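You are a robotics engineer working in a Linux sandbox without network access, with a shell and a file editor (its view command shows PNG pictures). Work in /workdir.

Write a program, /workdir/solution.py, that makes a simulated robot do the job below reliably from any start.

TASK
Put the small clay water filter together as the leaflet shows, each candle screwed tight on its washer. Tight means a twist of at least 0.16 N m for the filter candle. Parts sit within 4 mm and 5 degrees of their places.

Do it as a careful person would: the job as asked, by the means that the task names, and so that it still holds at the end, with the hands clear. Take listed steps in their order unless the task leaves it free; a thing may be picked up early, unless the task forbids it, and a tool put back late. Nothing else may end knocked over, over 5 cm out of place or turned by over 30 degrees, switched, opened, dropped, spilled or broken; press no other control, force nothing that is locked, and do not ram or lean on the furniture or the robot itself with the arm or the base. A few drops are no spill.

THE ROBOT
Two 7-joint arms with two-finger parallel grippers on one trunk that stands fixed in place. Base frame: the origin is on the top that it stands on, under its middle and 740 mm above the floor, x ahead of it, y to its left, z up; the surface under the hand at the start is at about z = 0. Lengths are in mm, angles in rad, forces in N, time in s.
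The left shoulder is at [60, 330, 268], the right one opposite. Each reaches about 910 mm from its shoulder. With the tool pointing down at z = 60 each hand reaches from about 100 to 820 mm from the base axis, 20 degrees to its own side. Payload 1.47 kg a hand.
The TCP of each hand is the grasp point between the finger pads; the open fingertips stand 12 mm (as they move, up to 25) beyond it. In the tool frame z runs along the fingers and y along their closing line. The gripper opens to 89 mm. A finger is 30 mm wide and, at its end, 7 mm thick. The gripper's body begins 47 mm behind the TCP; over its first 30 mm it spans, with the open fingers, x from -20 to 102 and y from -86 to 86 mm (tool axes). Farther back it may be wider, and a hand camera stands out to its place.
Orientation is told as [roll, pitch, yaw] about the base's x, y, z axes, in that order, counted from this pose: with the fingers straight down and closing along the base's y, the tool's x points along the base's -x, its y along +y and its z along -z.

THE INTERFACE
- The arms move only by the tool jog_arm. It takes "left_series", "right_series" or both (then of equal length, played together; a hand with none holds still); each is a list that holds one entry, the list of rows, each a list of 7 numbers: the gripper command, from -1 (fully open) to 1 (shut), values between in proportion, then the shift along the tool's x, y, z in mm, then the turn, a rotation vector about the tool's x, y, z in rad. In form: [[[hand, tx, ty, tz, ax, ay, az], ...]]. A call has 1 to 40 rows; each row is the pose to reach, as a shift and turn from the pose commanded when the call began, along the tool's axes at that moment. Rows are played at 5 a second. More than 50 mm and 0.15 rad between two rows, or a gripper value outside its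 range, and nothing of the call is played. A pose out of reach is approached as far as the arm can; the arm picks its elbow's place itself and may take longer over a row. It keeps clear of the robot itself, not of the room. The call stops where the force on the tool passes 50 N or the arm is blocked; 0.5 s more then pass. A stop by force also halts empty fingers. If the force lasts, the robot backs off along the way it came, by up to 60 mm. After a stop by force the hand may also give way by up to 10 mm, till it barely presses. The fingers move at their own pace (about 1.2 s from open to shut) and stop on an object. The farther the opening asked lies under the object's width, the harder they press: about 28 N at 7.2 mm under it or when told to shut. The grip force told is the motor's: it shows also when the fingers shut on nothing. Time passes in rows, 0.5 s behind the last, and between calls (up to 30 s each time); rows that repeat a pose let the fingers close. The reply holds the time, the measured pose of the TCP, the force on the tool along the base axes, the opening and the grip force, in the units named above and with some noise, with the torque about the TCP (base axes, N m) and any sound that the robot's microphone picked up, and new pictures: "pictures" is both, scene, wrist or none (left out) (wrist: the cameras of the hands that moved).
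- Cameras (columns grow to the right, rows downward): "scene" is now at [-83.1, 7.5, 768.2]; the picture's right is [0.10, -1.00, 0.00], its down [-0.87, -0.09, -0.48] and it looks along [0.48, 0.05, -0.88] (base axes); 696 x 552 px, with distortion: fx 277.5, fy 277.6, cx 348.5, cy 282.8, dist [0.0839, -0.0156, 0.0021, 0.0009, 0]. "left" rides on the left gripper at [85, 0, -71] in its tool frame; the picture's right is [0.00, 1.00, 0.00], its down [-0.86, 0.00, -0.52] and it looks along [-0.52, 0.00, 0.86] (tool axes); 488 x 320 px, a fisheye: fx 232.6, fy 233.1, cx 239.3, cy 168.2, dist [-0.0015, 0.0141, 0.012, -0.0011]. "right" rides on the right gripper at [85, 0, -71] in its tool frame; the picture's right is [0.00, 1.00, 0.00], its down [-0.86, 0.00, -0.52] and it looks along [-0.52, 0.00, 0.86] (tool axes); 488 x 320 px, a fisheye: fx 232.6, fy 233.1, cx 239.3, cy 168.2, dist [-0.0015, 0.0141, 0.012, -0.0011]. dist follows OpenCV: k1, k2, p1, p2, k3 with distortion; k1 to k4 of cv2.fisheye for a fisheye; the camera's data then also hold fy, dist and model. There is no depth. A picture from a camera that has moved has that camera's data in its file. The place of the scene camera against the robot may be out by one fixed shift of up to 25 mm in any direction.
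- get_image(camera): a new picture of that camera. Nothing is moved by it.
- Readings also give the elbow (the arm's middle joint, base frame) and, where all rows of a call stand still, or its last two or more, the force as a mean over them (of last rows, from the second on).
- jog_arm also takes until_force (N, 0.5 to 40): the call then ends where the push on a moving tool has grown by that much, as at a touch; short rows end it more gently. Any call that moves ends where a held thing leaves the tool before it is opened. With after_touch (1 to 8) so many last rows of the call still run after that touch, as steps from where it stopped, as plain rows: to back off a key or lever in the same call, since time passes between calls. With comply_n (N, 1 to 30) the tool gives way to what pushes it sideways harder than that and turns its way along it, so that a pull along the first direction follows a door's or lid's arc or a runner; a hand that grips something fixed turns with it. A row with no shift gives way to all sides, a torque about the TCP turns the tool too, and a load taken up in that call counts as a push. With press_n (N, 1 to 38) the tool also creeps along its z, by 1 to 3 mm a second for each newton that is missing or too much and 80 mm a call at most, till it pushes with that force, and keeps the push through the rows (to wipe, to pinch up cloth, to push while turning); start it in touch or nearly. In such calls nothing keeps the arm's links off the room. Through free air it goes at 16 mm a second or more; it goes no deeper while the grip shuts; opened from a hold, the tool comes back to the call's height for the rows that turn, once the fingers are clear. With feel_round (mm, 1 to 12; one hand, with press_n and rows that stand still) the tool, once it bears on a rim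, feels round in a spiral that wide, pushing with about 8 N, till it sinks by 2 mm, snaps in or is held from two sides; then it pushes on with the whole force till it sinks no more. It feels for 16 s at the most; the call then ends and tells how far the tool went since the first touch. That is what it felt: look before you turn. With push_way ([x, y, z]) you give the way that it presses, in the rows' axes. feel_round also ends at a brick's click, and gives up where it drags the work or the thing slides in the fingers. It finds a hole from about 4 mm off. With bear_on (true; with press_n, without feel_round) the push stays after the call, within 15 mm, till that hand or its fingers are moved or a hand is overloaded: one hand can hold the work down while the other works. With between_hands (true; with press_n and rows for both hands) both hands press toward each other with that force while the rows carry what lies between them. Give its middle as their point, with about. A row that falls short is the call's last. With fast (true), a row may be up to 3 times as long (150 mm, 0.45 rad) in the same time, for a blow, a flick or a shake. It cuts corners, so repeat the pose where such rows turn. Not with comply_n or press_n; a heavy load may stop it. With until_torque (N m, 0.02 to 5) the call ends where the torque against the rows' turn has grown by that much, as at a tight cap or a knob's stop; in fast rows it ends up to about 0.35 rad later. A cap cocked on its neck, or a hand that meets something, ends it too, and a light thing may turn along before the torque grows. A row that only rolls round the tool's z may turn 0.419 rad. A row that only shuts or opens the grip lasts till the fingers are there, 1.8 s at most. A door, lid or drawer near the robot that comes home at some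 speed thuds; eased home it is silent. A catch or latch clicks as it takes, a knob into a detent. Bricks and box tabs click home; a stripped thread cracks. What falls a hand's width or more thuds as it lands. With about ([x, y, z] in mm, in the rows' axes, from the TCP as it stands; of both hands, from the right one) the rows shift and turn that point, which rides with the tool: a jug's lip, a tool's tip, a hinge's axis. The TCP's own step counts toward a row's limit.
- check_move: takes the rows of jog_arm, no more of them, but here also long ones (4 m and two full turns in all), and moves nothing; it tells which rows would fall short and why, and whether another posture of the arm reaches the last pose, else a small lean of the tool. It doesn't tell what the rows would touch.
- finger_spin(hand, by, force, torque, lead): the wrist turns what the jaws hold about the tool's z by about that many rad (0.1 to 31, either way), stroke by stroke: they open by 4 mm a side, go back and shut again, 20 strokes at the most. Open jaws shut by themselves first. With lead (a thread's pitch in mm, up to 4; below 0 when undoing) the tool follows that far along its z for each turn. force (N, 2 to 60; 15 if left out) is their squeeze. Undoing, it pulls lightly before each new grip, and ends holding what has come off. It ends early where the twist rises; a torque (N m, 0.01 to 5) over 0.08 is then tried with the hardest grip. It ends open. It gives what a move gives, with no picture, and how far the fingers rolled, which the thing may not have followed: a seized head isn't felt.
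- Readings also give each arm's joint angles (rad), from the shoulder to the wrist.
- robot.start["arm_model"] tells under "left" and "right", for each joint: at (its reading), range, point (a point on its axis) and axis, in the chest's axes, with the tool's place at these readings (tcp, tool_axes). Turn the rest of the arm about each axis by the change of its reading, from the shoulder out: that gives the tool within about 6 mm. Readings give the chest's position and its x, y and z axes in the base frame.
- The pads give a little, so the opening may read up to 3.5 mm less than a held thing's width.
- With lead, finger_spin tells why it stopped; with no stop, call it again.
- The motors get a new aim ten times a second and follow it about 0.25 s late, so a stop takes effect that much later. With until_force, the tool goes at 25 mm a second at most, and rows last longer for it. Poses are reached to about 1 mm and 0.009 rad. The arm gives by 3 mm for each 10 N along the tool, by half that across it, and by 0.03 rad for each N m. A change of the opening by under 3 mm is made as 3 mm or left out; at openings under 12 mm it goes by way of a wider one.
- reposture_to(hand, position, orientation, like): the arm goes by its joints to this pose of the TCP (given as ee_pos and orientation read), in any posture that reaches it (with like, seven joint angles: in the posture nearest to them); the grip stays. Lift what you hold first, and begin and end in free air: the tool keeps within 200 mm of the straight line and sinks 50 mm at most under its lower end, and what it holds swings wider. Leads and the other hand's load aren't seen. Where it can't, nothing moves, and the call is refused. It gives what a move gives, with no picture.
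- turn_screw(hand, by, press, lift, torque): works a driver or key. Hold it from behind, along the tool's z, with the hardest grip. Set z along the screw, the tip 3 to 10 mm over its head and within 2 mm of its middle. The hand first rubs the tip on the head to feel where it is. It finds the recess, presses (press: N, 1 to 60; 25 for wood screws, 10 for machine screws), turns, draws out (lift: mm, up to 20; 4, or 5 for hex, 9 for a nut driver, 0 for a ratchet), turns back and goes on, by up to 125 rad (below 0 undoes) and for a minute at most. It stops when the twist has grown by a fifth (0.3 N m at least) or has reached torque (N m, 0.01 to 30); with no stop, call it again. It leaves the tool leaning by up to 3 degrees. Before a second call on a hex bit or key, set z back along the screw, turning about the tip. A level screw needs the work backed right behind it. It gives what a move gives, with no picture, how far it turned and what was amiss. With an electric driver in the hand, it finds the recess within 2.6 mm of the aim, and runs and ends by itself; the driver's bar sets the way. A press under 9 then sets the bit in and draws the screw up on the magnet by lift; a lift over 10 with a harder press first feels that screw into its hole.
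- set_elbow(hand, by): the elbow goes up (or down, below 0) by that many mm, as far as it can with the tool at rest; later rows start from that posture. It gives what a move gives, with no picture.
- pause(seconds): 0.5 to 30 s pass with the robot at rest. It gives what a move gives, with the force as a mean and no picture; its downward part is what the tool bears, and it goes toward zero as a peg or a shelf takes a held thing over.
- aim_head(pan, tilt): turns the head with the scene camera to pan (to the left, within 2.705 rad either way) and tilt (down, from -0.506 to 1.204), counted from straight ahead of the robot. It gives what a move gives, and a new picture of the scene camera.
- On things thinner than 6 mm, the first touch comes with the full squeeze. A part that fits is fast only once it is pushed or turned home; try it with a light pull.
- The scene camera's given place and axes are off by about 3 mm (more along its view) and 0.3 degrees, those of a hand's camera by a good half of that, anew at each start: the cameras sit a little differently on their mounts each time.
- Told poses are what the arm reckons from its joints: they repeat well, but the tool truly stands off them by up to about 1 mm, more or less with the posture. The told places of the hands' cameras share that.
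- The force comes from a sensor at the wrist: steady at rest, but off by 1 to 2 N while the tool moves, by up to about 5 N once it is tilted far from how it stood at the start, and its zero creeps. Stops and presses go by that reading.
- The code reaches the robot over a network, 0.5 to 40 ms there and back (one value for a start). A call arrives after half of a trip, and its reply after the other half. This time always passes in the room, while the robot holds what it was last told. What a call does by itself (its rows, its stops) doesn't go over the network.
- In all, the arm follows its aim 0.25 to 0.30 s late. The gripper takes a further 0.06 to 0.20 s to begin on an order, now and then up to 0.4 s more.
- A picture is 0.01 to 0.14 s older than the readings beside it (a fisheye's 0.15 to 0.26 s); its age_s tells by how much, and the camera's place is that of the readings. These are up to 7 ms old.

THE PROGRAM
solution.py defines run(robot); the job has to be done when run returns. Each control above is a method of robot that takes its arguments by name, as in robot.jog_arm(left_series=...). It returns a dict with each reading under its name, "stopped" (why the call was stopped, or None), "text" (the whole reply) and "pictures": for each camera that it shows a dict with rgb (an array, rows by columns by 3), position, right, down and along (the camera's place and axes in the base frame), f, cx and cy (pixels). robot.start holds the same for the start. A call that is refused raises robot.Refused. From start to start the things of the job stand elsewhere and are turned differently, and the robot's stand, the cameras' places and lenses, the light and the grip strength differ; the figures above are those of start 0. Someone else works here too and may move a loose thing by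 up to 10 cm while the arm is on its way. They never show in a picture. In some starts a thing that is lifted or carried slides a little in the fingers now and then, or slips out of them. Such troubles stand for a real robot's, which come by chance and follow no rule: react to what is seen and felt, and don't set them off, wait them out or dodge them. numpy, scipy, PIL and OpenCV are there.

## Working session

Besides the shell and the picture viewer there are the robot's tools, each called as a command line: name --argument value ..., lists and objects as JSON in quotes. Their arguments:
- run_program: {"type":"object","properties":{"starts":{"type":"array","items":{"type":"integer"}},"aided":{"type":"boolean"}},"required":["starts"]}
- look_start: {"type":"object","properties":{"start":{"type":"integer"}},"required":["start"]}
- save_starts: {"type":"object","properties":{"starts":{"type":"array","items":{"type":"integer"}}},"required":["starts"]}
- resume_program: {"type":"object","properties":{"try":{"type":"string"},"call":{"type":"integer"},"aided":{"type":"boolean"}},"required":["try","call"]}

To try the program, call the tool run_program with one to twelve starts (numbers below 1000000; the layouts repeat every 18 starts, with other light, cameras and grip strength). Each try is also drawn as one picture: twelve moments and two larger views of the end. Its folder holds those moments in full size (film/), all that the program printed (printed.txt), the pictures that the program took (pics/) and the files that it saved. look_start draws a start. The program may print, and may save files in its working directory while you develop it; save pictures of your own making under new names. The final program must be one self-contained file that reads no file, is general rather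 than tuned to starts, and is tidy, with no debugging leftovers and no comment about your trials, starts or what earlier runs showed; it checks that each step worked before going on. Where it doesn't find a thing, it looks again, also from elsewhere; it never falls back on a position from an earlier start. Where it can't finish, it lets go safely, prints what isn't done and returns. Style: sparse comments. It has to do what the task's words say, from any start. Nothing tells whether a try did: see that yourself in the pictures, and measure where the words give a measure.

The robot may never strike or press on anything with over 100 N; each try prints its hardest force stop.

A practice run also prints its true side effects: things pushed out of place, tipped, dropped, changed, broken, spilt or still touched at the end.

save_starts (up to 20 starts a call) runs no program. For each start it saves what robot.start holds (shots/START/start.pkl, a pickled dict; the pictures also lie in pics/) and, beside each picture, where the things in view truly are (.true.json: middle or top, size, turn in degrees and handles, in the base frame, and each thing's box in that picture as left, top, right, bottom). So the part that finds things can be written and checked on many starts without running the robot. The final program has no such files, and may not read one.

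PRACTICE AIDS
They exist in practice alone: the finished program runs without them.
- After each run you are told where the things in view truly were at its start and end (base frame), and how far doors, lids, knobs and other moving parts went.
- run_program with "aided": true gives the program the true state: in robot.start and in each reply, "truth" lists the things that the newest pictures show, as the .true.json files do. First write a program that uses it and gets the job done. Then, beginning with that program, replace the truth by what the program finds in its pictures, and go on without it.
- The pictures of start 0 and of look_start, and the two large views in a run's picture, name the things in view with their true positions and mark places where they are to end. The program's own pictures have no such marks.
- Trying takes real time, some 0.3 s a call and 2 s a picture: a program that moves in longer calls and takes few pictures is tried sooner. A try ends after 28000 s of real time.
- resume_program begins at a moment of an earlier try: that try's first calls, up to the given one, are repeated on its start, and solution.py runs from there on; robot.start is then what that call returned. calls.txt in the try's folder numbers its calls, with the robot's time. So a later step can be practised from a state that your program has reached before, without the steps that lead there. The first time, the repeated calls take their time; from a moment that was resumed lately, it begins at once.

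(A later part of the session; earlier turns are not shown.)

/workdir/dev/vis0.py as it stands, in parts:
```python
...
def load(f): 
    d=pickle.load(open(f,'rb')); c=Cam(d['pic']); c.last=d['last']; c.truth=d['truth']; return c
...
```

View /workdir/tmp/v.png

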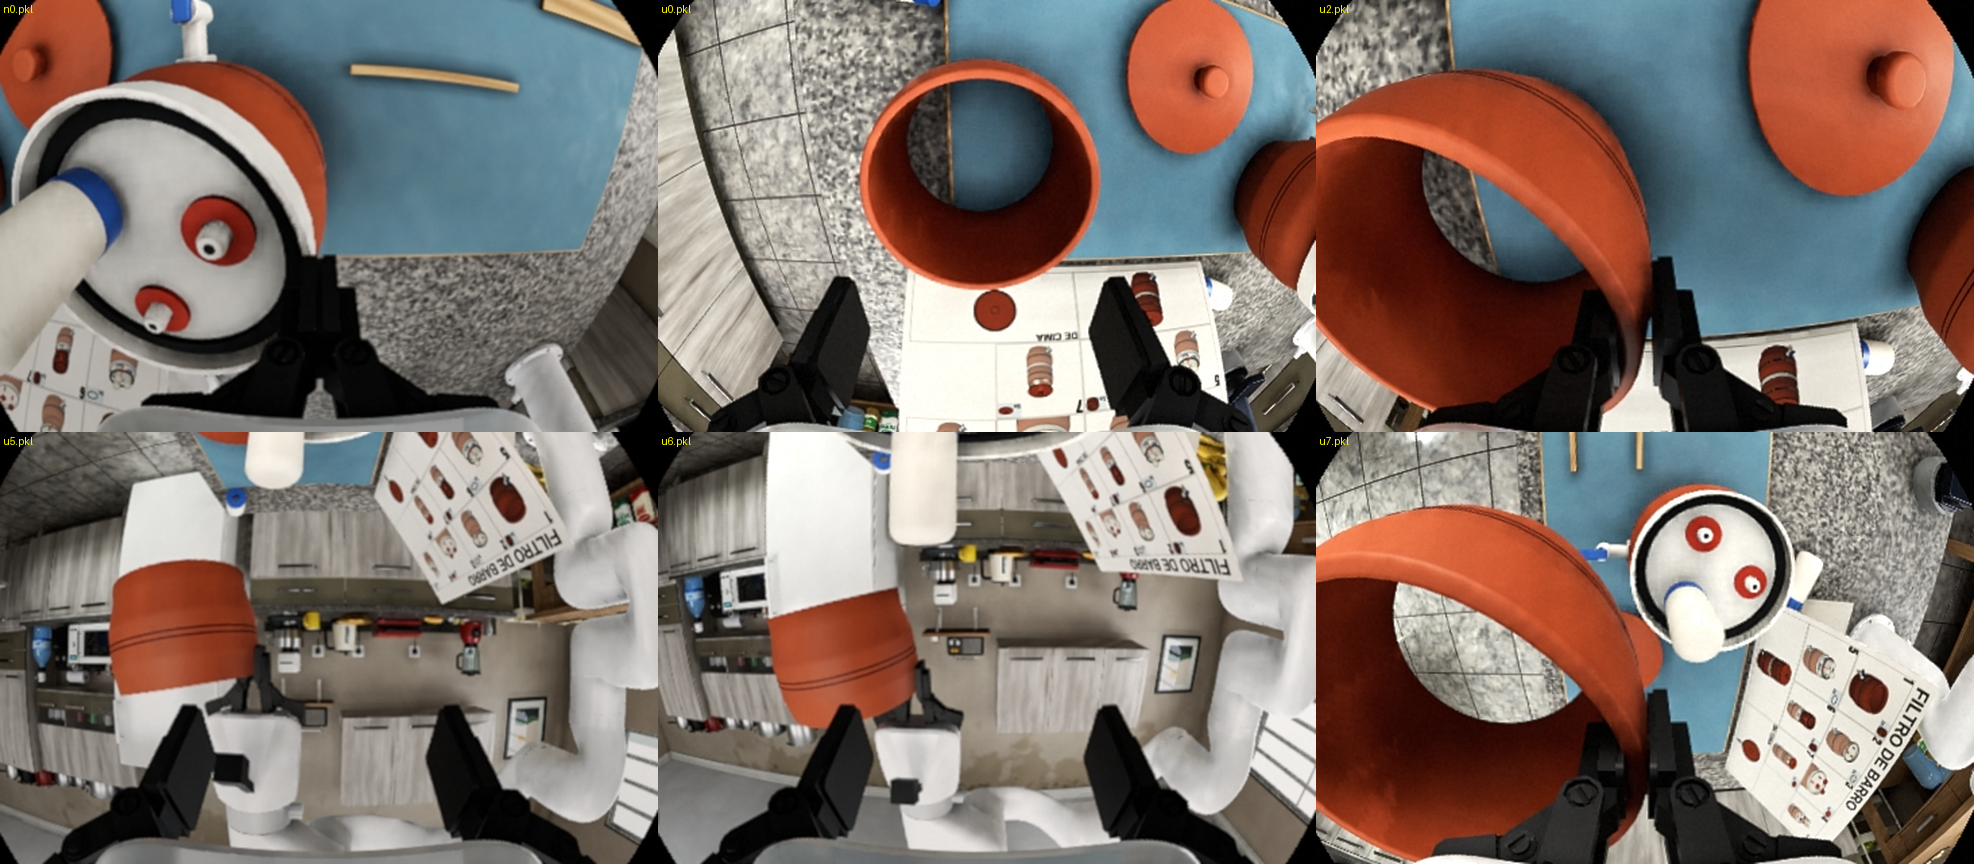

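```bash
cd /workdir; ls; ls dev tmp runs; cat dev/base.py dev/kin0.py dev/vis0.py; cat tmp/mont.py tmp/tr.py
```

```text
dev
pics
runs
shots
solution.py
start0
tmp
dev:
base.py
kin0.py
vis0.py

runs:
002_start3
003_start17
004_start17
005_start17
006_start17
007_start0
007_start1
007_start10
007_start13
007_start2
007_start6
008_start2
009_start2
010_start2
011_start2
012_start2

tmp:
a.py
m0.png
m1.png
m2.png
mont.py
tr.py
v.png
v1.png
import numpy as np, cv2, pickle, time
from scipy.spatial.transform import Rotation as Rot
np.set_printoptions(precision=2,suppress=True,linewidth=200)
R0=np.diag([-1.,1,-1])
def rpy2R(o): return Rot.from_euler('xyz',o).as_matrix()@R0
def R2rpy(R): return Rot.from_matrix(R@R0).as_euler('xyz')
def Rdown(yaw,pitch=0,roll=0): return rpy2R(np.radians([roll,pitch,yaw]))
def W(w): return float(np.clip(1-2*w/88.9,-1,1))
class Bot:
    def __init__(s,robot):
        s.r=robot; s.last=robot.start; s.cmd={h:s.pose(h) for h in('left','right')}
        s.g={h:(1 if s.last[h+'_grasp_force']>3 else W(s.last[h+'_gripper_width'])) for h in s.cmd}
        s.K={h:Kin(robot.start,h) for h in s.cmd} if 'arm_model' in robot.start else None
    def pose(s,h): return np.array(s.last[h+'_ee_pos']),rpy2R(s.last[h+'_orientation'])
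    def rows(s,h,p,R,g=None,v=45,w=0.14):
        p0,Ra=s.cmd[h]; R=Ra if R is None else R; p=p0 if p is None else np.array(p,float)
        d=Ra.T@(p-p0); rv=Rot.from_matrix(Ra.T@R).as_rotvec()
        n=max(1,int(np.ceil(max(np.linalg.norm(d)/v,np.linalg.norm(rv)/w))))
        if g is not None: s.g[h]=g
        s.cmd[h]=(p,R)
        return [[s.g[h],*map(float,d*i/n),*map(float,rv*i/n)] for i in range(1,n+1)]
    def move(s,h,p,R=None,g=None,v=45,w=0.14,hold=0,**k):
        rows=s.rows(h,p,R,g,v,w); rows+= [rows[-1]]*hold
        s.last=s.r.jog_arm(**{h+'_series':[rows]},**k)
        if s.last['stopped'] or 'press_n' in k or 'comply_n' in k: s.cmd[h]=s.pose(h)
        s.show(h); return s.last
    def by(s,h,d,**k): return s.move(h,s.cmd[h][0]+np.array(d,float),**k)
    def grip(s,h,w,hold=0): return s.move(h,None,g=W(w),hold=hold)
    def post(s,h,p,R):
        sg=1 if h=='right' else -1; p=np.array(p,float)
        az=np.arctan2(p[1]+sg*330,p[0]-60)
        yaw=np.arctan2(R[1,0],R[0,0])
        q,ok=s.K[h].ik(p,R,[sg*az,-0.2,0,1.9,0,1.4,-sg*((yaw-az+np.pi)%(2*np.pi)-np.pi)],up=True)
        s.last=s.r.reposture_to(hand=h,position=list(p),orientation=list(R2rpy(R)),like=list(q)); s.cmd[h]=(p,R); s.show(h)
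    def call(s,name,h,**k):
        s.last=getattr(s.r,name)(hand=h,**k); s.cmd[h]=s.pose(h); s.show(h); return s.last
    def show(s,h):
        L=s.last
        ex={k:v for k,v in L.items() if k not in('text','pictures','truth','stopped','time_s','chest position','chest axes','head pan, tilt') and not k.startswith(('left_','right_','left j','right j','stopped'))}
        print(h[0],L['time_s'],L[h+'_ee_pos'],np.round(np.degrees(L[h+'_orientation']),1),'F',L.get(h+'_mean force',L[h+'_contact_force']),'M',L[h+'_moment'],'w',L[h+'_gripper_width'],L[h+'_grasp_force'],(L['stopped'] or '')[:110],ex or '')
    def pic(s,c,name):
        r=s.r.get_image(camera=c); p=r['pictures'][c]; s.truth=r.get('truth')
        pickle.dump({'pic':p,'last':{k:v for k,v in s.last.items() if k!='pictures'},'truth':r.get('truth')},open(f'{name}.pkl','wb'))
        return p
    def tr(s,*names):
        for t in s.truth:
            if any(n in t['name'] for n in names): print('   T',t['name'],t['centre'],t['yaw'],t['tilt'],t['foot_top_z'])
CAM=np.array([85.,0,-71]); CAL=np.array([-0.517,0,0.856])
def view(b,h,target,dist,yaw,pitch,name,roll=0):
    R=Rdown(yaw,pitch,roll)
    p=np.array(target,float)-R@(CAM+CAL*dist+np.array([0.856,0,0.517])*dist*0.15)
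    b.move(h,p,R,hold=2); b.pic(h,name)
def rotm(a,t):
    x,y,z=a;c=np.cos(t);s=np.sin(t);C=1-c
    return np.array([[c+x*x*C,x*y*C-z*s,x*z*C+y*s],[y*x*C+z*s,c+y*y*C,y*z*C-x*s],[z*x*C-y*s,z*y*C+x*s,c+z*z*C]])
class Kin:
    def __init__(s,start,h):
        m=start['arm_model'][h]; C=np.array(start['chest axes']).T; o=np.array(start['chest position'])
        s.P=np.array(m['point'])@C.T+o; s.A=np.array(m['axis'])@C.T; s.A/=np.linalg.norm(s.A,axis=1)[:,None]
        s.t=C@np.array(m['tcp'])+o; U,_,V=np.linalg.svd(C@np.array(m['tool_axes']).T); s.T=U@V
        s.at=np.array(m['at']); s.lo,s.hi=np.array(m['range']).T
    def fk(s,q):
        R=np.eye(3);t=np.zeros(3);P=np.empty((7,3));A=np.empty((7,3))
        for i in range(7):
            P[i]=R@s.P[i]+t;A[i]=R@s.A[i]
            R=R@rotm(s.A[i],q[i]-s.at[i]);t=P[i]-R@s.P[i]
        return R@s.t+t,R@s.T,P,A
    def ik(s,p,R,q,up=False,n=60):
        q=np.array(q,float)
        for _ in range(n):
            t,T,P,A=s.fk(q)
            e=np.r_[(p-t)/300,Rot.from_matrix(R@T.T).as_rotvec()]
            J=np.vstack([np.cross(A,t-P).T/300,A.T])
            if up:
                J=np.vstack([J,np.eye(7)[2]]);e=np.r_[e,-q[2]]
            if np.abs(e).max()<1e-4: return q,True
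            d=J.T@np.linalg.solve(J@J.T+1e-4*np.eye(len(e)),e)
            q=q+d*min(1,0.4/np.abs(d).max())
        return q,False
import numpy as np, cv2, pickle
from scipy.ndimage import map_coordinates
class Cam:
    def __init__(s,p):
        s.rgb=p['rgb']; s.p=np.array(p['position'],float)
        M=np.array([p['right'],p['down'],p['along']],float); U,_,V=np.linalg.svd(M); s.M=U@V
        s.f=np.array([p['f'],p.get('fy',p['f'])]); s.c=np.array([p['cx'],p['cy']]); s.k=np.array(p['dist']); s.fish=p['model']=='fisheye'
    def proj(s,P):
        Q=(np.asarray(P,float)-s.p)@s.M.T
        if s.fish:
            r=np.hypot(Q[...,0],Q[...,1])+1e-9; t=np.arctan2(r,Q[...,2]); t2=t*t; k=s.k
            td=t*(1+t2*(k[0]+t2*(k[1]+t2*(k[2]+t2*k[3]))))
            return Q[...,:2]*(td/r)[...,None]*s.f+s.c
        x=Q[...,0]/Q[...,2];y=Q[...,1]/Q[...,2];r2=x*x+y*y;k1,k2,p1,p2,k3=s.k
        g=1+r2*(k1+r2*(k2+r2*k3))
        return np.stack([x*g+2*p1*x*y+p2*(r2+2*x*x),y*g+p1*(r2+2*y*y)+2*p2*x*y],-1)*s.f+s.c
    def ray(s,uv):
        m=(np.asarray(uv,float)-s.c)/s.f
        td=np.hypot(m[...,0],m[...,1])+1e-9;t=td.copy();k=s.k
        for _ in range(10):
            t2=t*t;t=td/(1+t2*(k[0]+t2*(k[1]+t2*(k[2]+t2*k[3]))))
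        d=np.concatenate([m*(np.sin(t)/td)[...,None],np.cos(t)[...,None]],-1)
        return d@s.M
    def hit(s,uv,z):
        d=s.ray(uv); return s.p+d*((z-s.p[2])/d[...,2])[...,None]
def load(f): 
    d=pickle.load(open(f,'rb')); c=Cam(d['pic']); c.last=d['last']; c.truth=d['truth']; return c
def polar(c,ctr,z,r0,r1,step=0.1,n=360):
    a=np.linspace(0,2*np.pi,n,endpoint=False); r=np.arange(r0,r1,step)
    P=np.stack([ctr[0]+np.outer(r,np.cos(a)),ctr[1]+np.outer(r,np.sin(a)),np.full((len(r),n),z)],-1)
    uv=c.proj(P).astype(np.float32)
    return cv2.remap(c.rgb,uv[...,0],uv[...,1],cv2.INTER_CUBIC)
def tri(cs,uvs):
    A=np.zeros((3,3));b=np.zeros(3)
    for c,uv in zip(cs,uvs):
        d=c.ray(np.array(uv,float));N=np.eye(3)-np.outer(d,d);A+=N;b+=N@c.p
    return np.linalg.solve(A,b)
def circ(ctr,r,z,n=200):
    a=np.linspace(0,2*np.pi,n);return np.stack([ctr[0]+r*np.cos(a),ctr[1]+r*np.sin(a),np.full(n,z)],-1)
def overlay(c,curves,box=None,sc=4,gamma=1):
    im=cv2.resize(c.rgb[...,::-1],None,fx=sc,fy=sc,interpolation=cv2.INTER_CUBIC)
    if gamma!=1: im=(255*(im/255.)**gamma).astype(np.uint8)
    for P in curves:
        for u in (c.proj(P)+0.5)*sc-0.5: cv2.circle(im,(int(round(u[0])),int(round(u[1]))),1,(0,255,0),-1)
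    if box: im=im[box[1]*sc:box[3]*sc,box[0]*sc:box[2]*sc]
    return im
import sys,pickle,glob
from PIL import Image, ImageDraw
def load(f):
    if f.endswith('.pkl'): return Image.fromarray(pickle.load(open(f,'rb'))['pic']['rgb'])
    return Image.open(f).convert('RGB')
cols=int(sys.argv[1]); sc=float(sys.argv[2]); fs=sys.argv[3:]
ims=[load(f) for f in fs]
w=int(max(i.width for i in ims)*sc);h=int(max(i.height for i in ims)*sc)
W=Image.new('RGB',(w*cols,h*((len(ims)+cols-1)//cols)))
for k,(i,f) in enumerate(zip(ims,fs)):
    W.paste(i.resize((int(i.width*sc),int(i.height*sc)),Image.LANCZOS),((k%cols)*w,(k//cols)*h))
    ImageDraw.Draw(W).text(((k%cols)*w+3,(k//cols)*h+3),f.split('/')[-1],fill=(255,255,0))
W.save('/workdir/tmp/v.png')
import json,pickle,sys
import numpy as np
def truth(s):
    T={}
    for c in ['scene','left','right']:
        for t in json.load(open(f'/workdir/shots/{s}/pics/000_{c}.true.json'))['things']:
            T[(t['name'],tuple(t.get('centre',t.get('top',[]))))]=t
    return list(T.values())
if __name__=='__main__':
  for s in range(18):
    d=pickle.load(open(f'/workdir/shots/{s}/start.pkl','rb'))
    print('==',s,d['left_ee_pos'],d['right_ee_pos'],d['left_orientation'],d['right_orientation'])
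    for t in sorted(truth(s),key=lambda t:t['name']):
        if 'size' not in t: print('  ',t); continue
        if s>0 and t['name'] in('rubber washer',): continue
        print('  ',t['name'][:12],[int(v) for v in t['centre']],int(t['yaw']),t['tilt'], {k:v for k,v in t.items() if k not in('name','centre','size','yaw','tilt','foot_top_z','box')} or '',end=';')
    print()
```

View /workdir/start0/pics/000_scene.png

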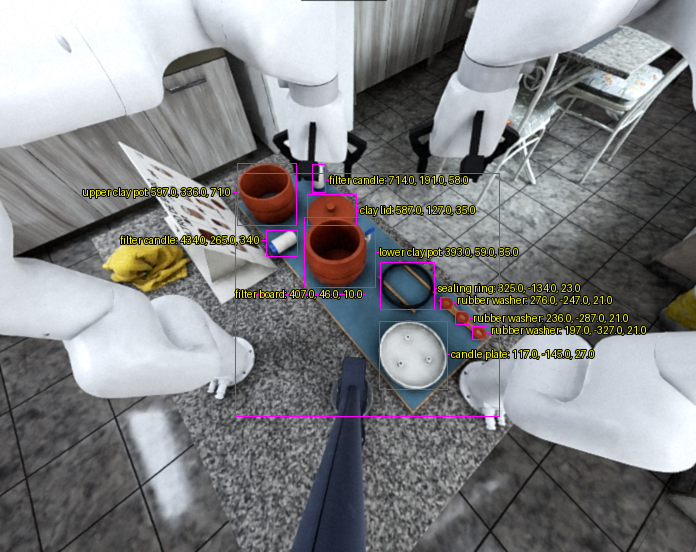

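```bash
cd /workdir; python3 tmp/tr.py | cut -c1-900; python3 - <<'E'
from PIL import Image, ImageDraw
import pickle
W=Image.new('RGB',(3*640,3*480))
for k in range(9):
    d=pickle.load(open(f'shots/{k}/start.pkl','rb'))
    im=Image.fromarray(d['pictures']['scene']['rgb']).crop((90,110,530,440)).resize((640,480),Image.LANCZOS)
    ImageDraw.Draw(im).text((3,3),str(k),fill=(255,255,0))
    W.paste(im,((k%3)*640,(k//3)*480))
W.save('tmp/v.png')
E
```

```text
== 0 [379.0, 95.9, 360.7] [364.0, -145.0, 395.4] [0.002, -0.001, -0.002] [0.0, 0.0, 0.0]
   candle plate [117, -145, 27] 45 0 ;   clay lid [587, 127, 35] 45 0 ;   filter board [407, 46, 10] 45 0 ;   filter candl [771, 226, 34] 167 90 ;   filter candl [714, 191, 58] 45 0 ;   filter candl [434, 265, 34] 45 90 ;   lower clay p [393, 59, 85] 45 0 ;   rubber washe [197, -327, 21] 45 0 ;   rubber washe [236, -287, 21] 45 0 ;   rubber washe [276, -247, 21] 45 0 ;   sealing ring [325, -134, 23] 45 0 ;   upper clay p [597, 336, 71] 45 0 ;
== 1 [360.7, 594.3, 334.4] [434.0, -330.2, 334.0] [0.0, 0.0, 0.002] [0.0, 0.002, -0.009]
   candle plate [117, -145, 27] 45 0 ;   clay lid [587, 127, 35] 45 0 ;   filter candl [740, 291, 34] -76 90 ;   filter candl [835, 286, 22] 50 90 ;   filter candl [240, 22, 34] -107 90 ;   filter leafl [421, 469, 133] 45 0 ;   sealing ring [325, -134, 23] 45 0 ;   upper clay p [598, 336, 71] 45 0 ;   {'name': 'yellow t-shirt', 'centre': [324.0, 660.0, 32.0], 'corners': [[359.0, 553.0, 4.0], [373.0, 777.0, 8.0], [285.0, 762.0, 2.0], [303.0, 540.0, 3.0]], 'top_z': 111.0, 'own_corners': [[383.0, 607.0, 1.0], [326.0, 653.0, 1.0], [358.0, 765.0, 1.0], [308.0, 567.0, 1.0]], 'lies_open': 0.2, 'neck': [280.0, 736.0, 5.0]}

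== 2 [280.3, 664.5, 388.9] [459.6, -54.3, 342.0] [-0.002, 0.001, 0.0] [0.0, 0.0, 0.0]
   candle plate [435, -170, 27] 90 0 ;   clay lid [575, 355, 35] 90 0 ;   filter board [505, 170, 10] 90 0 ;   filter candl [615, 570, 58] 90 0 ;   filter candl [653, 654, 27] 166 100 ;   filter candl [273, 212, 23] 160 92 ;   filter leafl [230, 460, 133] 90 0 ;   lower clay p [486, 170, 85] 90 0 ;   sealing ring [575, -15, 23] 90 0 ;   upper clay p [485, 578, 71] -95 0 ;
== 3 [379.3, 94.3, 347.6] [433.9, -329.9, 348.0] [0.003, 0.002, -0.002] [0.0, 0.0, 0.0]
   candle plate [117, -145, 27] 45 0 ;   clay lid [587, 127, 35] 45 0 ;   filter board [407, 46, 10] 45 0 ;   filter candl [748, 309, 34] -122 90 ;   filter candl [707, 207, 34] 69 90 ;   filter candl [480, 203, 34] -36 90 ;   filter leafl [414, 448, 133] 44 0 ;   lower clay p [393, 59, 85] 45 0 ;   sealing ring [325, -134, 23] 45 0 ;   upper clay p [598, 336, 71] 45 0 ;
== 4 [371.1, 123.5, 337.4] [434.0, -330.0, 337.9] [0.002, 0.0, -0.005] [0.002, 0.0, 0.0]
   candle plate [117, -145, 27] 45 0 ;   clay lid [587, 127, 35] 45 0 ;   filter board [407, 46, 10] 45 0 ;   filter candl [797, 211, 34] 33 90 ;   filter candl [765, 277, 34] 117 90 ;   filter candl [457, 199, 34] -123 90 ;   filter leafl [417, 445, 133] 45 0 ;   lower clay p [393, 59, 85] 45 0 ;   sealing ring [325, -134, 23] 45 0 ;   upper clay p [660, 408, 71] -47 0 ;
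== 5 [371.4, 123.9, 320.5] [344.1, -187.6, 387.1] [0.0, 0.0, 0.0] [0.0, 0.0, -0.004]
   candle plate [117, -145, 27] 45 0 ;   clay lid [587, 127, 35] 45 0 ;   filter board [407, 46, 10] 45 0 ;   filter candl [709, 238, 34] 170 90 ;   filter candl [879, 347, 22] -106 90 ;   filter candl [414, 248, 34] -43 90 ;   filter leafl [423, 462, 133] 43 0 ;   lower clay p [393, 59, 85] 45 0 ;   sealing ring [325, -134, 23] 45 0 ;   upper clay p [598, 336, 71] 45 0 ;
== 6 [376.2, 109.8, 310.7] [434.0, -329.9, 309.3] [0.004, -0.003, -0.004] [0.002, 0.002, -0.002]
   candle plate [117, -145, 27] 45 0 ;   clay lid [587, 127, 35] 45 0 ;   filter board [407, 46, 10] 45 0 ;   filter candl [687, 220, 34] 144 90 ;   filter candl [740, 171, 34] -47 90 ;   filter candl [201, 61, 34] 173 90 ;   filter leafl [417, 445, 133] 45 0 ;   lower clay p [393, 59, 85] 45 0 ;   sealing ring [325, -134, 23] 45 0 ;   upper clay p [728, 390, 68] -132 7 ;
== 7 [370.0, 582.0, 361.2] [549.6, -330.2, 357.0] [0.0, 0.004, -0.004] [0.0, 0.0, -0.002]
   candle plate [117, -145, 27] 45 0 ;   clay lid [587, 127, 35] 45 0 ;   filter candl [832, 305, 22] -89 90 ;   filter candl [732, 202, 34] -132 90 ;   filter candl [505, 246, 34] 27 90 ;   filter leafl [411, 445, 133] 45 0 ;   sealing ring [325, -134, 23] 45 0 ;   upper clay p [677, 377, 71] -138 0 ;   {'name': 'yellow t-shirt', 'centre': [324.0, 660.0, 32.0], 'corners': [[359.0, 553.0, 4.0], [373.0, 777.0, 8.0], [285.0, 762.0, 2.0], [303.0, 540.0, 3.0]], 'top_z': 111.0, 'own_corners': [[383.0, 607.0, 1.0], [326.0, 653.0, 1.0], [358.0, 765.0, 1.0], [308.0, 567.0, 1.0]], 'lies_open': 0.2, 'neck': [280.0, 736.0, 5.0]}

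== 8 [382.6, 260.4, 314.8] [319.1, -33.4, 392.0] [0.0, 0.0, -0.002] [0.002, 0.0, -0.002]
   candle plate [435, -170, 27] 90 0 ;   clay lid [575, 355, 35] 90 0 ;   filter board [505, 170, 10] 90 0 ;   filter candl [595, 536, 34] 41 90 ;   filter candl [580, 721, 22] -40 90 ;   filter candl [307, 167, 22] -11 90 ;   filter leafl [230, 460, 133] 90 0 ;   lower clay p [486, 170, 85] 90 0 ;   sealing ring [575, -15, 23] 90 0 ;   upper clay p [435, 510, 71] 90 0 ;
== 9 [366.9, 135.3, 366.1] [549.5, -330.2, 357.0] [0.002, 0.002, -0.001] [0.0, 0.0, 0.0]
   candle plate [117, -145, 27] 45 0 ;   clay lid [587, 127, 35] 45 0 ;   filter board [407, 46, 10] 45 0 ;   filter candl [848, 292, 22] -7 90 ;   filter candl [742, 201, 34] 90 90 ;   filter candl [464, 274, 34] 102 90 ;   filter leafl [418, 457, 133] 44 0 ;   lower clay p [393, 59, 85] 45 0 ;   sealing ring [325, -134, 23] 45 0 ;   upper clay p [598, 336, 71] 45 0 ;
== 10 [366.3, 282.8, 398.4] [384.2, -74.0, 403.7] [0.0, 0.0, 0.0] [0.0, 0.0, 0.0]
   candle plate [375, -174, 27] 70 0 ;   clay lid [575, 355, 35] 90 0 ;   filter board [505, 170, 10] 90 0 ;   filter candl [648, 518, 34] -129 90 ;   filter candl [558, 650, 27] 9 83 ;   filter candl [432, 329, 34] 23 90 ;   filter leafl [222, 481, 133] 91 0 ;   lower clay p [486, 170, 85] 90 0 ;   sealing ring [575, -15, 23] 90 0 ;   upper clay p [435, 510, 71] 90 0 ;
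== 11 [353.1, 603.0, 375.1] [549.7, -330.1, 357.0] [0.0, 0.001, 0.0] [0.0, 0.0, -0.002]
   candle plate [117, -145, 27] 45 0 ;   clay lid [587, 127, 35] 45 0 ;   filter candl [818, 237, 34] -85 90 ;   filter candl [766, 359, 22] 31 90 ;   filter candl [431, 226, 34] -146 90 ;   filter leafl [413, 446, 133] 44 0 ;   sealing ring [325, -134, 23] 45 0 ;   upper clay p [598, 336, 71] 45 0 ;   {'name': 'yellow t-shirt', 'centre': [324.0, 660.0, 32.0], 'corners': [[359.0, 553.0, 4.0], [373.0, 777.0, 8.0], [285.0, 762.0, 2.0], [303.0, 540.0, 3.0]], 'top_z': 111.0, 'own_corners': [[383.0, 607.0, 1.0], [326.0, 653.0, 1.0], [358.0, 765.0, 1.0], [308.0, 567.0, 1.0]], 'lies_open': 0.2, 'neck': [280.0, 736.0, 5.0]}

== 12 [424.6, 184.0, 313.1] [549.6, -329.8, 312.5] [-0.002, -0.002, 0.0] [0.002, 0.0, 0.0]
   candle plate [117, -145, 27] 45 0 ;   clay lid [587, 127, 35] 45 0 ;   filter board [407, 46, 10] 45 0 ;   filter candl [806, 217, 34] 21 90 ;   filter candl [738, 154, 34] 18 90 ;   filter candl [434, 212, 34] -36 90 ;   filter leafl [441, 478, 133] 45 0 ;   lower clay p [393, 59, 85] 45 0 ;   sealing ring [325, -134, 23] 45 0 ;   upper clay p [664, 333, 71] -124 0 ;
== 13 [320.2, 225.8, 363.5] [549.9, -330.3, 357.0] [0.0, -0.002, 0.0] [0.0, 0.0, -0.002]
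   candle plate [435, -170, 27] 90 0 ;   clay lid [575, 355, 35] 90 0 ;   filter board [505, 170, 10] 90 0 ;   filter candl [596, 601, 34] -53 89 ;   filter candl [529, 637, 28] 176 102 ;   filter candl [411, 304, 34] 14 90 ;   filter leafl [224, 455, 133] 89 0 ;   lower clay p [486, 170, 85] 90 0 ;   sealing ring [575, -15, 23] 90 0 ;   upper clay p [435, 510, 71] 90 0 ;
== 14 [383.7, 258.9, 335.1] [549.7, -329.9, 335.2] [-0.004, 0.002, 0.002] [0.002, -0.002, 0.0]
   candle plate [435, -170, 27] 90 0 ;   clay lid [575, 355, 35] 90 0 ;   filter board [505, 170, 10] 90 0 ;   filter candl [641, 742, 22] -74 90 ;   filter candl [660, 478, 34] 179 90 ;   filter candl [425, 383, 34] 144 90 ;   filter leafl [223, 445, 133] 89 0 ;   lower clay p [486, 170, 85] 90 0 ;   sealing ring [575, -15, 23] 90 0 ;   upper clay p [474, 562, 71] 160 0 ;
== 15 [364.1, 143.9, 388.4] [327.0, -329.4, 357.5] [0.0, 0.0, 0.0] [0.002, -0.001, 0.0]
   candle plate [117, -145, 27] 45 0 ;   clay lid [587, 127, 35] 45 0 ;   filter board [407, 46, 10] 45 0 ;   filter candl [803, 256, 34] -169 90 ;   filter candl [703, 258, 34] 132 90 ;   filter candl [429, 217, 34] 131 90 ;   filter leafl [428, 466, 133] 45 0 ;   lower clay p [393, 59, 85] 45 0 ;   sealing ring [325, -134, 23] 45 0 ;   upper clay p [598, 336, 71] 45 0 ;
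== 16 [372.1, 275.5, 364.9] [319.1, -28.4, 381.9] [0.0, 0.0, 0.0] [0.0, 0.0, -0.002]
   candle plate [385, -161, 27] -7 0 ;   clay lid [575, 355, 35] 90 0 ;   filter board [505, 170, 10] 90 0 ;   filter candl [628, 665, 22] -143 90 ;   filter candl [569, 572, 34] -124 90 ;   filter candl [423, 328, 34] -1 90 ;   filter leafl [230, 460, 133] 90 0 ;   lower clay p [486, 170, 85] 90 0 ;   sealing ring [575, -15, 23] 90 0 ;   upper clay p [435, 510, 71] 90 0 ;
== 17 [360.0, 290.5, 320.4] [380.3, -92.9, 411.3] [0.005, 0.0, -0.005] [0.0, 0.0, 0.0]
   candle plate [435, -170, 27] 90 0 ;   clay lid [575, 355, 35] 90 0 ;   filter board [505, 170, 10] 90 0 ;   filter candl [640, 565, 34] -136 90 ;   filter candl [567, 608, 34] -49 90 ;   filter candl [411, 314, 34] -31 90 ;   filter leafl [221, 441, 133] 91 0 ;   lower clay p [486, 170, 85] 90 0 ;   sealing ring [575, -15, 23] 90 0 ;   upper clay p [435, 510, 71] 90 0 ;
```

View /workdir/tmp/v.png

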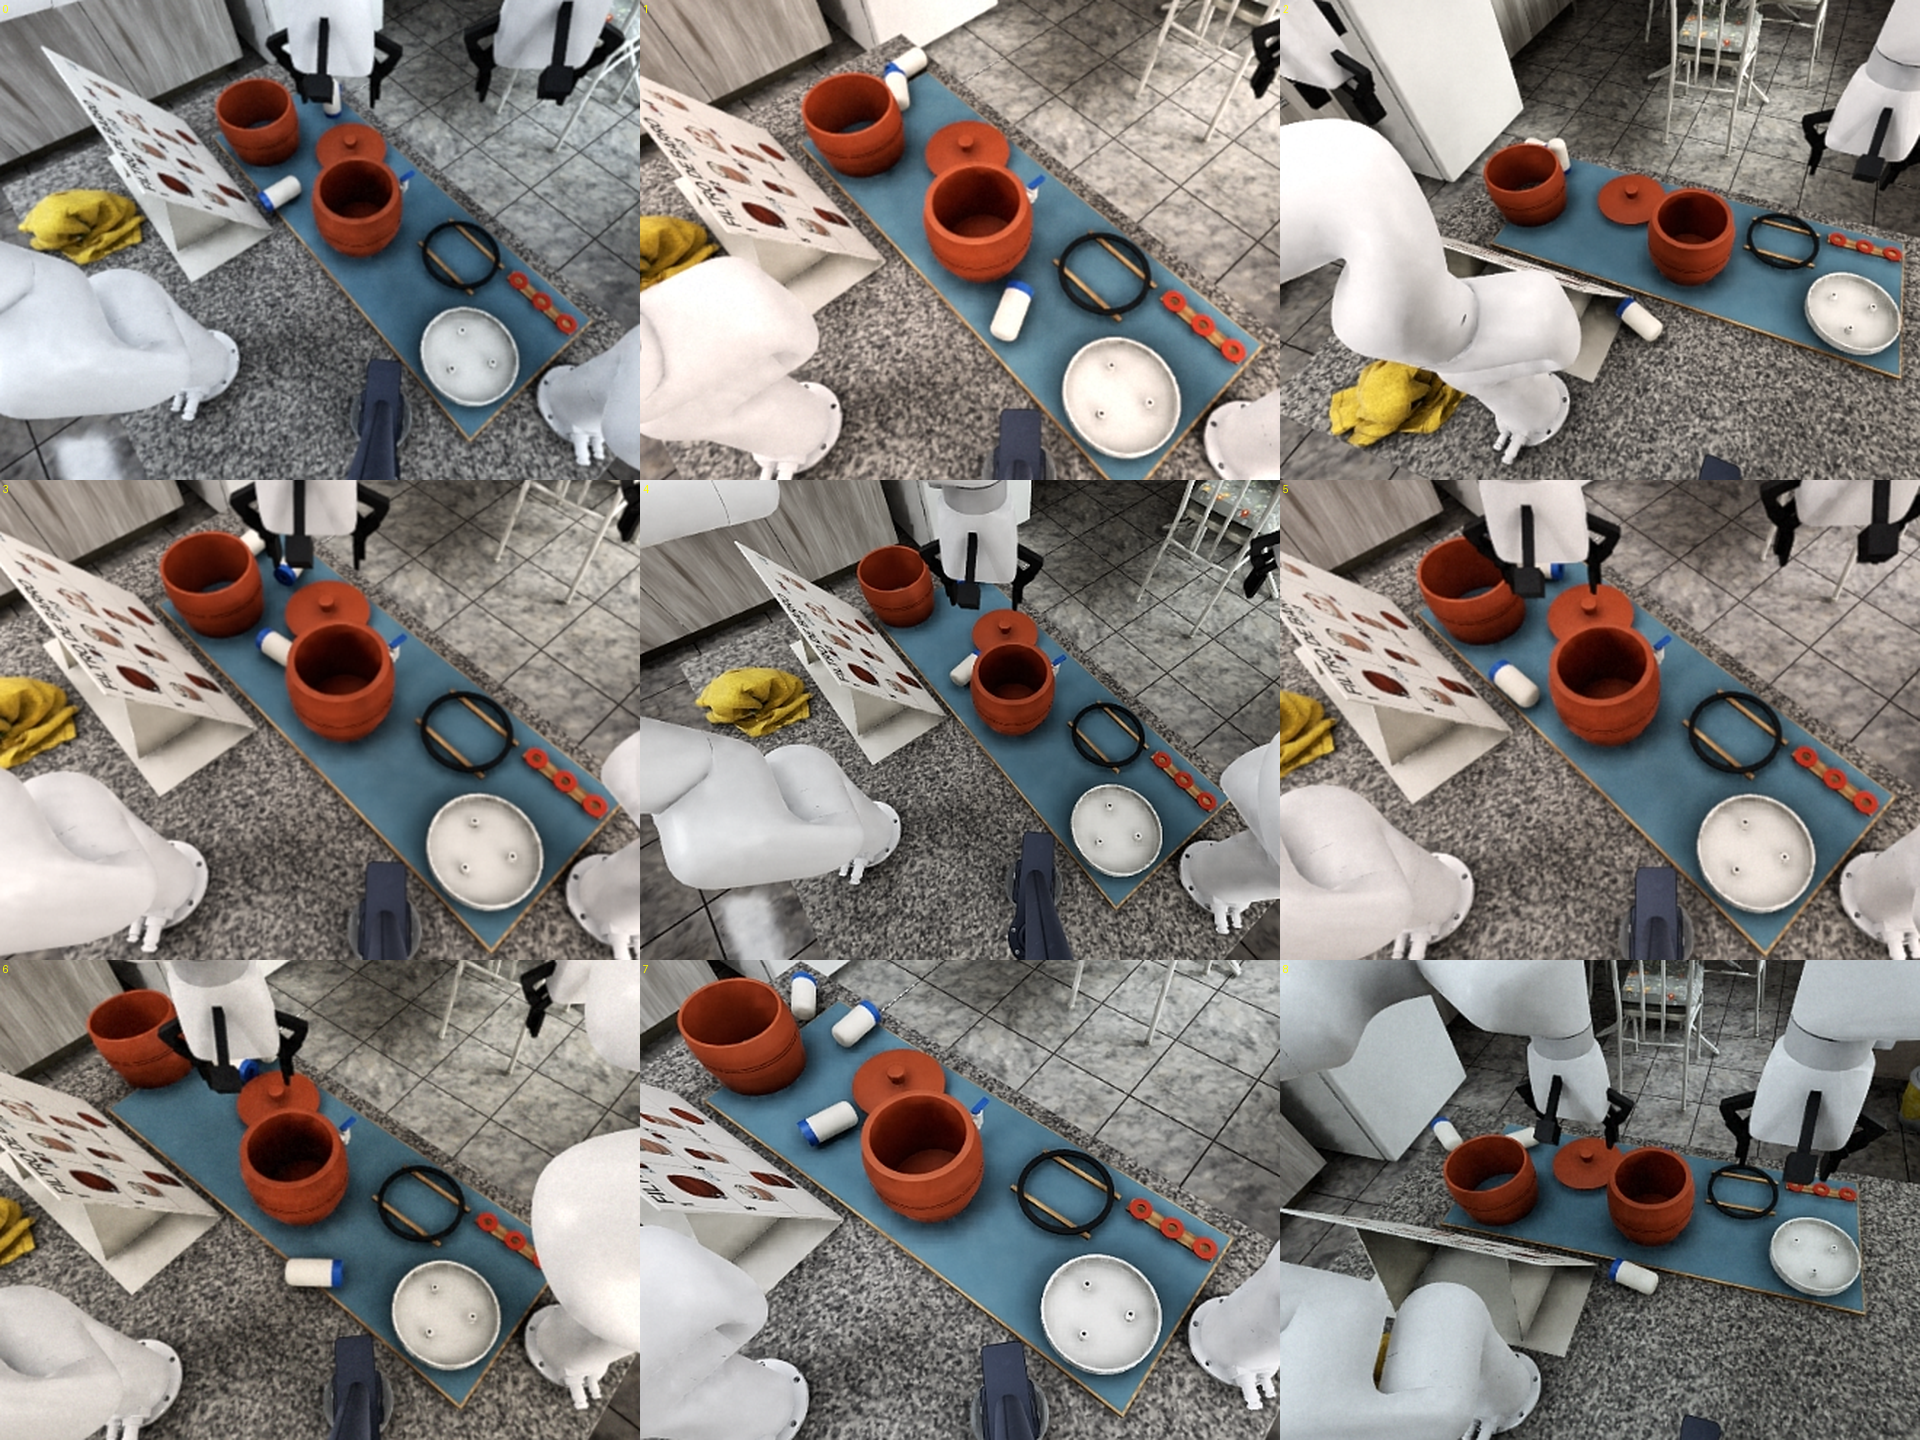

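```bash
cd /workdir; python3 - <<'E'
import pickle,numpy as np
np.set_printoptions(precision=2,suppress=True,linewidth=200)
d=pickle.load(open('shots/0/start.pkl','rb'))
print([k for k in d])
for h in('left','right'):
    m=d['arm_model'][h]
    for k,v in m.items(): print(h,k,np.array(v).tolist())
print({k:(v if k!='rgb' else v.shape) for k,v in d['pictures']['left'].items()})
E
python3 tmp/mont.py 3 1.3 runs/012_start2/u{1,2,4,5,6,7}.pkl runs/003_start17/{pot1,up1,lid1}.pkl; cat runs/012_start2/calls.txt | tail -22 | cut -c1-200
```

```text
['stopped', 'text', 'time_s', 'left_ee_pos', 'left_orientation', 'left_contact_force', 'left_moment', 'left_gripper_width', 'left_grasp_force', 'left_joint angles', 'left_elbow', 'right_ee_pos', 'right_orientation', 'right_contact_force', 'right_moment', 'right_gripper_width', 'right_grasp_force', 'right_joint angles', 'right_elbow', 'chest position', 'chest axes', 'head pan, tilt', 'pictures', 'arm_model']
left at [0.86778, -0.27995, -0.19565, 1.94325, -0.0569, 1.47376, -2.45777]
left range [[-3.05433, 3.05433], [-2.02458, 2.05949], [-3.05433, 3.05433], [-0.05236, 3.15905], [-3.05433, 3.05433], [-1.65806, 3.10669], [-3.05433, 3.05433]]
left point [[60.0, 330.0, 0.0], [60.0, 330.0, 0.0], [7.7, 391.8, 281.6], [47.4, 360.6, 295.9], [319.9, 143.5, 339.6], [319.9, 143.5, 339.6], [378.9, 95.6, 242.5]]
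left axis [[0.0, 0.0, -1.0], [0.7629, 0.6465, 0.0], [0.1786, -0.2108, -0.9611], [0.6276, 0.7767, -0.0537], [-0.7708, 0.6296, 0.0973], [0.6328, 0.7743, 0.0029], [-0.0015, -0.0025, 1.0]]
left slides [False, False, False, False, False, False, False]
left tcp [379.1, 96.0, 92.7]
left tool_axes [[-1.0, 0.0014, -0.0015], [0.0014, 1.0, 0.0025], [0.0015, 0.0025, -1.0]]
right at [1.08996, -0.42987, -0.40108, 1.93679, -0.16371, 1.60396, -2.42479]
right range [[-3.05433, 3.05433], [-2.02458, 2.05949], [-3.05433, 3.05433], [-0.05236, 3.15905], [-3.05433, 3.05433], [-1.65806, 3.10669], [-3.05433, 3.05433]]
right point [[60.0, -330.0, 0.0], [60.0, -330.0, 0.0], [3.5, -438.3, 266.4], [42.0, -408.8, 286.5], [306.5, -195.2, 374.3], [306.5, -195.2, 374.3], [363.8, -145.3, 277.3]]
right axis [[0.0, 0.0, 1.0], [-0.8866, 0.4626, 0.0], [-0.1928, -0.3696, 0.909], [-0.6521, 0.7405, 0.1627], [0.7537, 0.6564, 0.033], [-0.6568, 0.7541, -0.0001], [0.0, -0.0001, -1.0]]
right slides [False, False, False, False, False, False, False]
right tcp [363.8, -145.3, 127.5]
right tool_axes [[-1.0, 0.0003, 0.0], [0.0003, 1.0, -0.0001], [0.0, -0.0001, -1.0]]
{'position': array([294.2,  95.2, 431.2]), 'right': array([0., 1., 0.]), 'down': array([ 0.86, -0.  ,  0.52]), 'along': array([ 0.52,  0.  , -0.86]), 'f': 232.6, 'cx': 239.3, 'cy': 168.2, 'fy': 233.1, 'dist': array([-0.  ,  0.01,  0.01, -0.  ]), 'model': 'fisheye', 'age_s': 0.229, 'rgb': (320, 488, 3)}
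116 209.2 s jog_arm
117 212.3 s jog_arm
118 215.7 s jog_arm
119 215.7 s get_image
120 217.2 s jog_arm
121 222.0 s jog_arm
122 222.0 s get_image
123 223.8 s jog_arm
124 223.8 s get_image
125 225.8 s jog_arm
126 225.8 s get_image
127 228.1 s jog_arm
128 231.7 s jog_arm
129 231.7 s get_image
130 235.0 s jog_arm
131 235.0 s get_image
132 236.4 s jog_arm
133 236.4 s get_image
134 238.9 s jog_arm
135 240.9 s jog_arm
136 243.2 s jog_arm
137 243.2 s get_image
```

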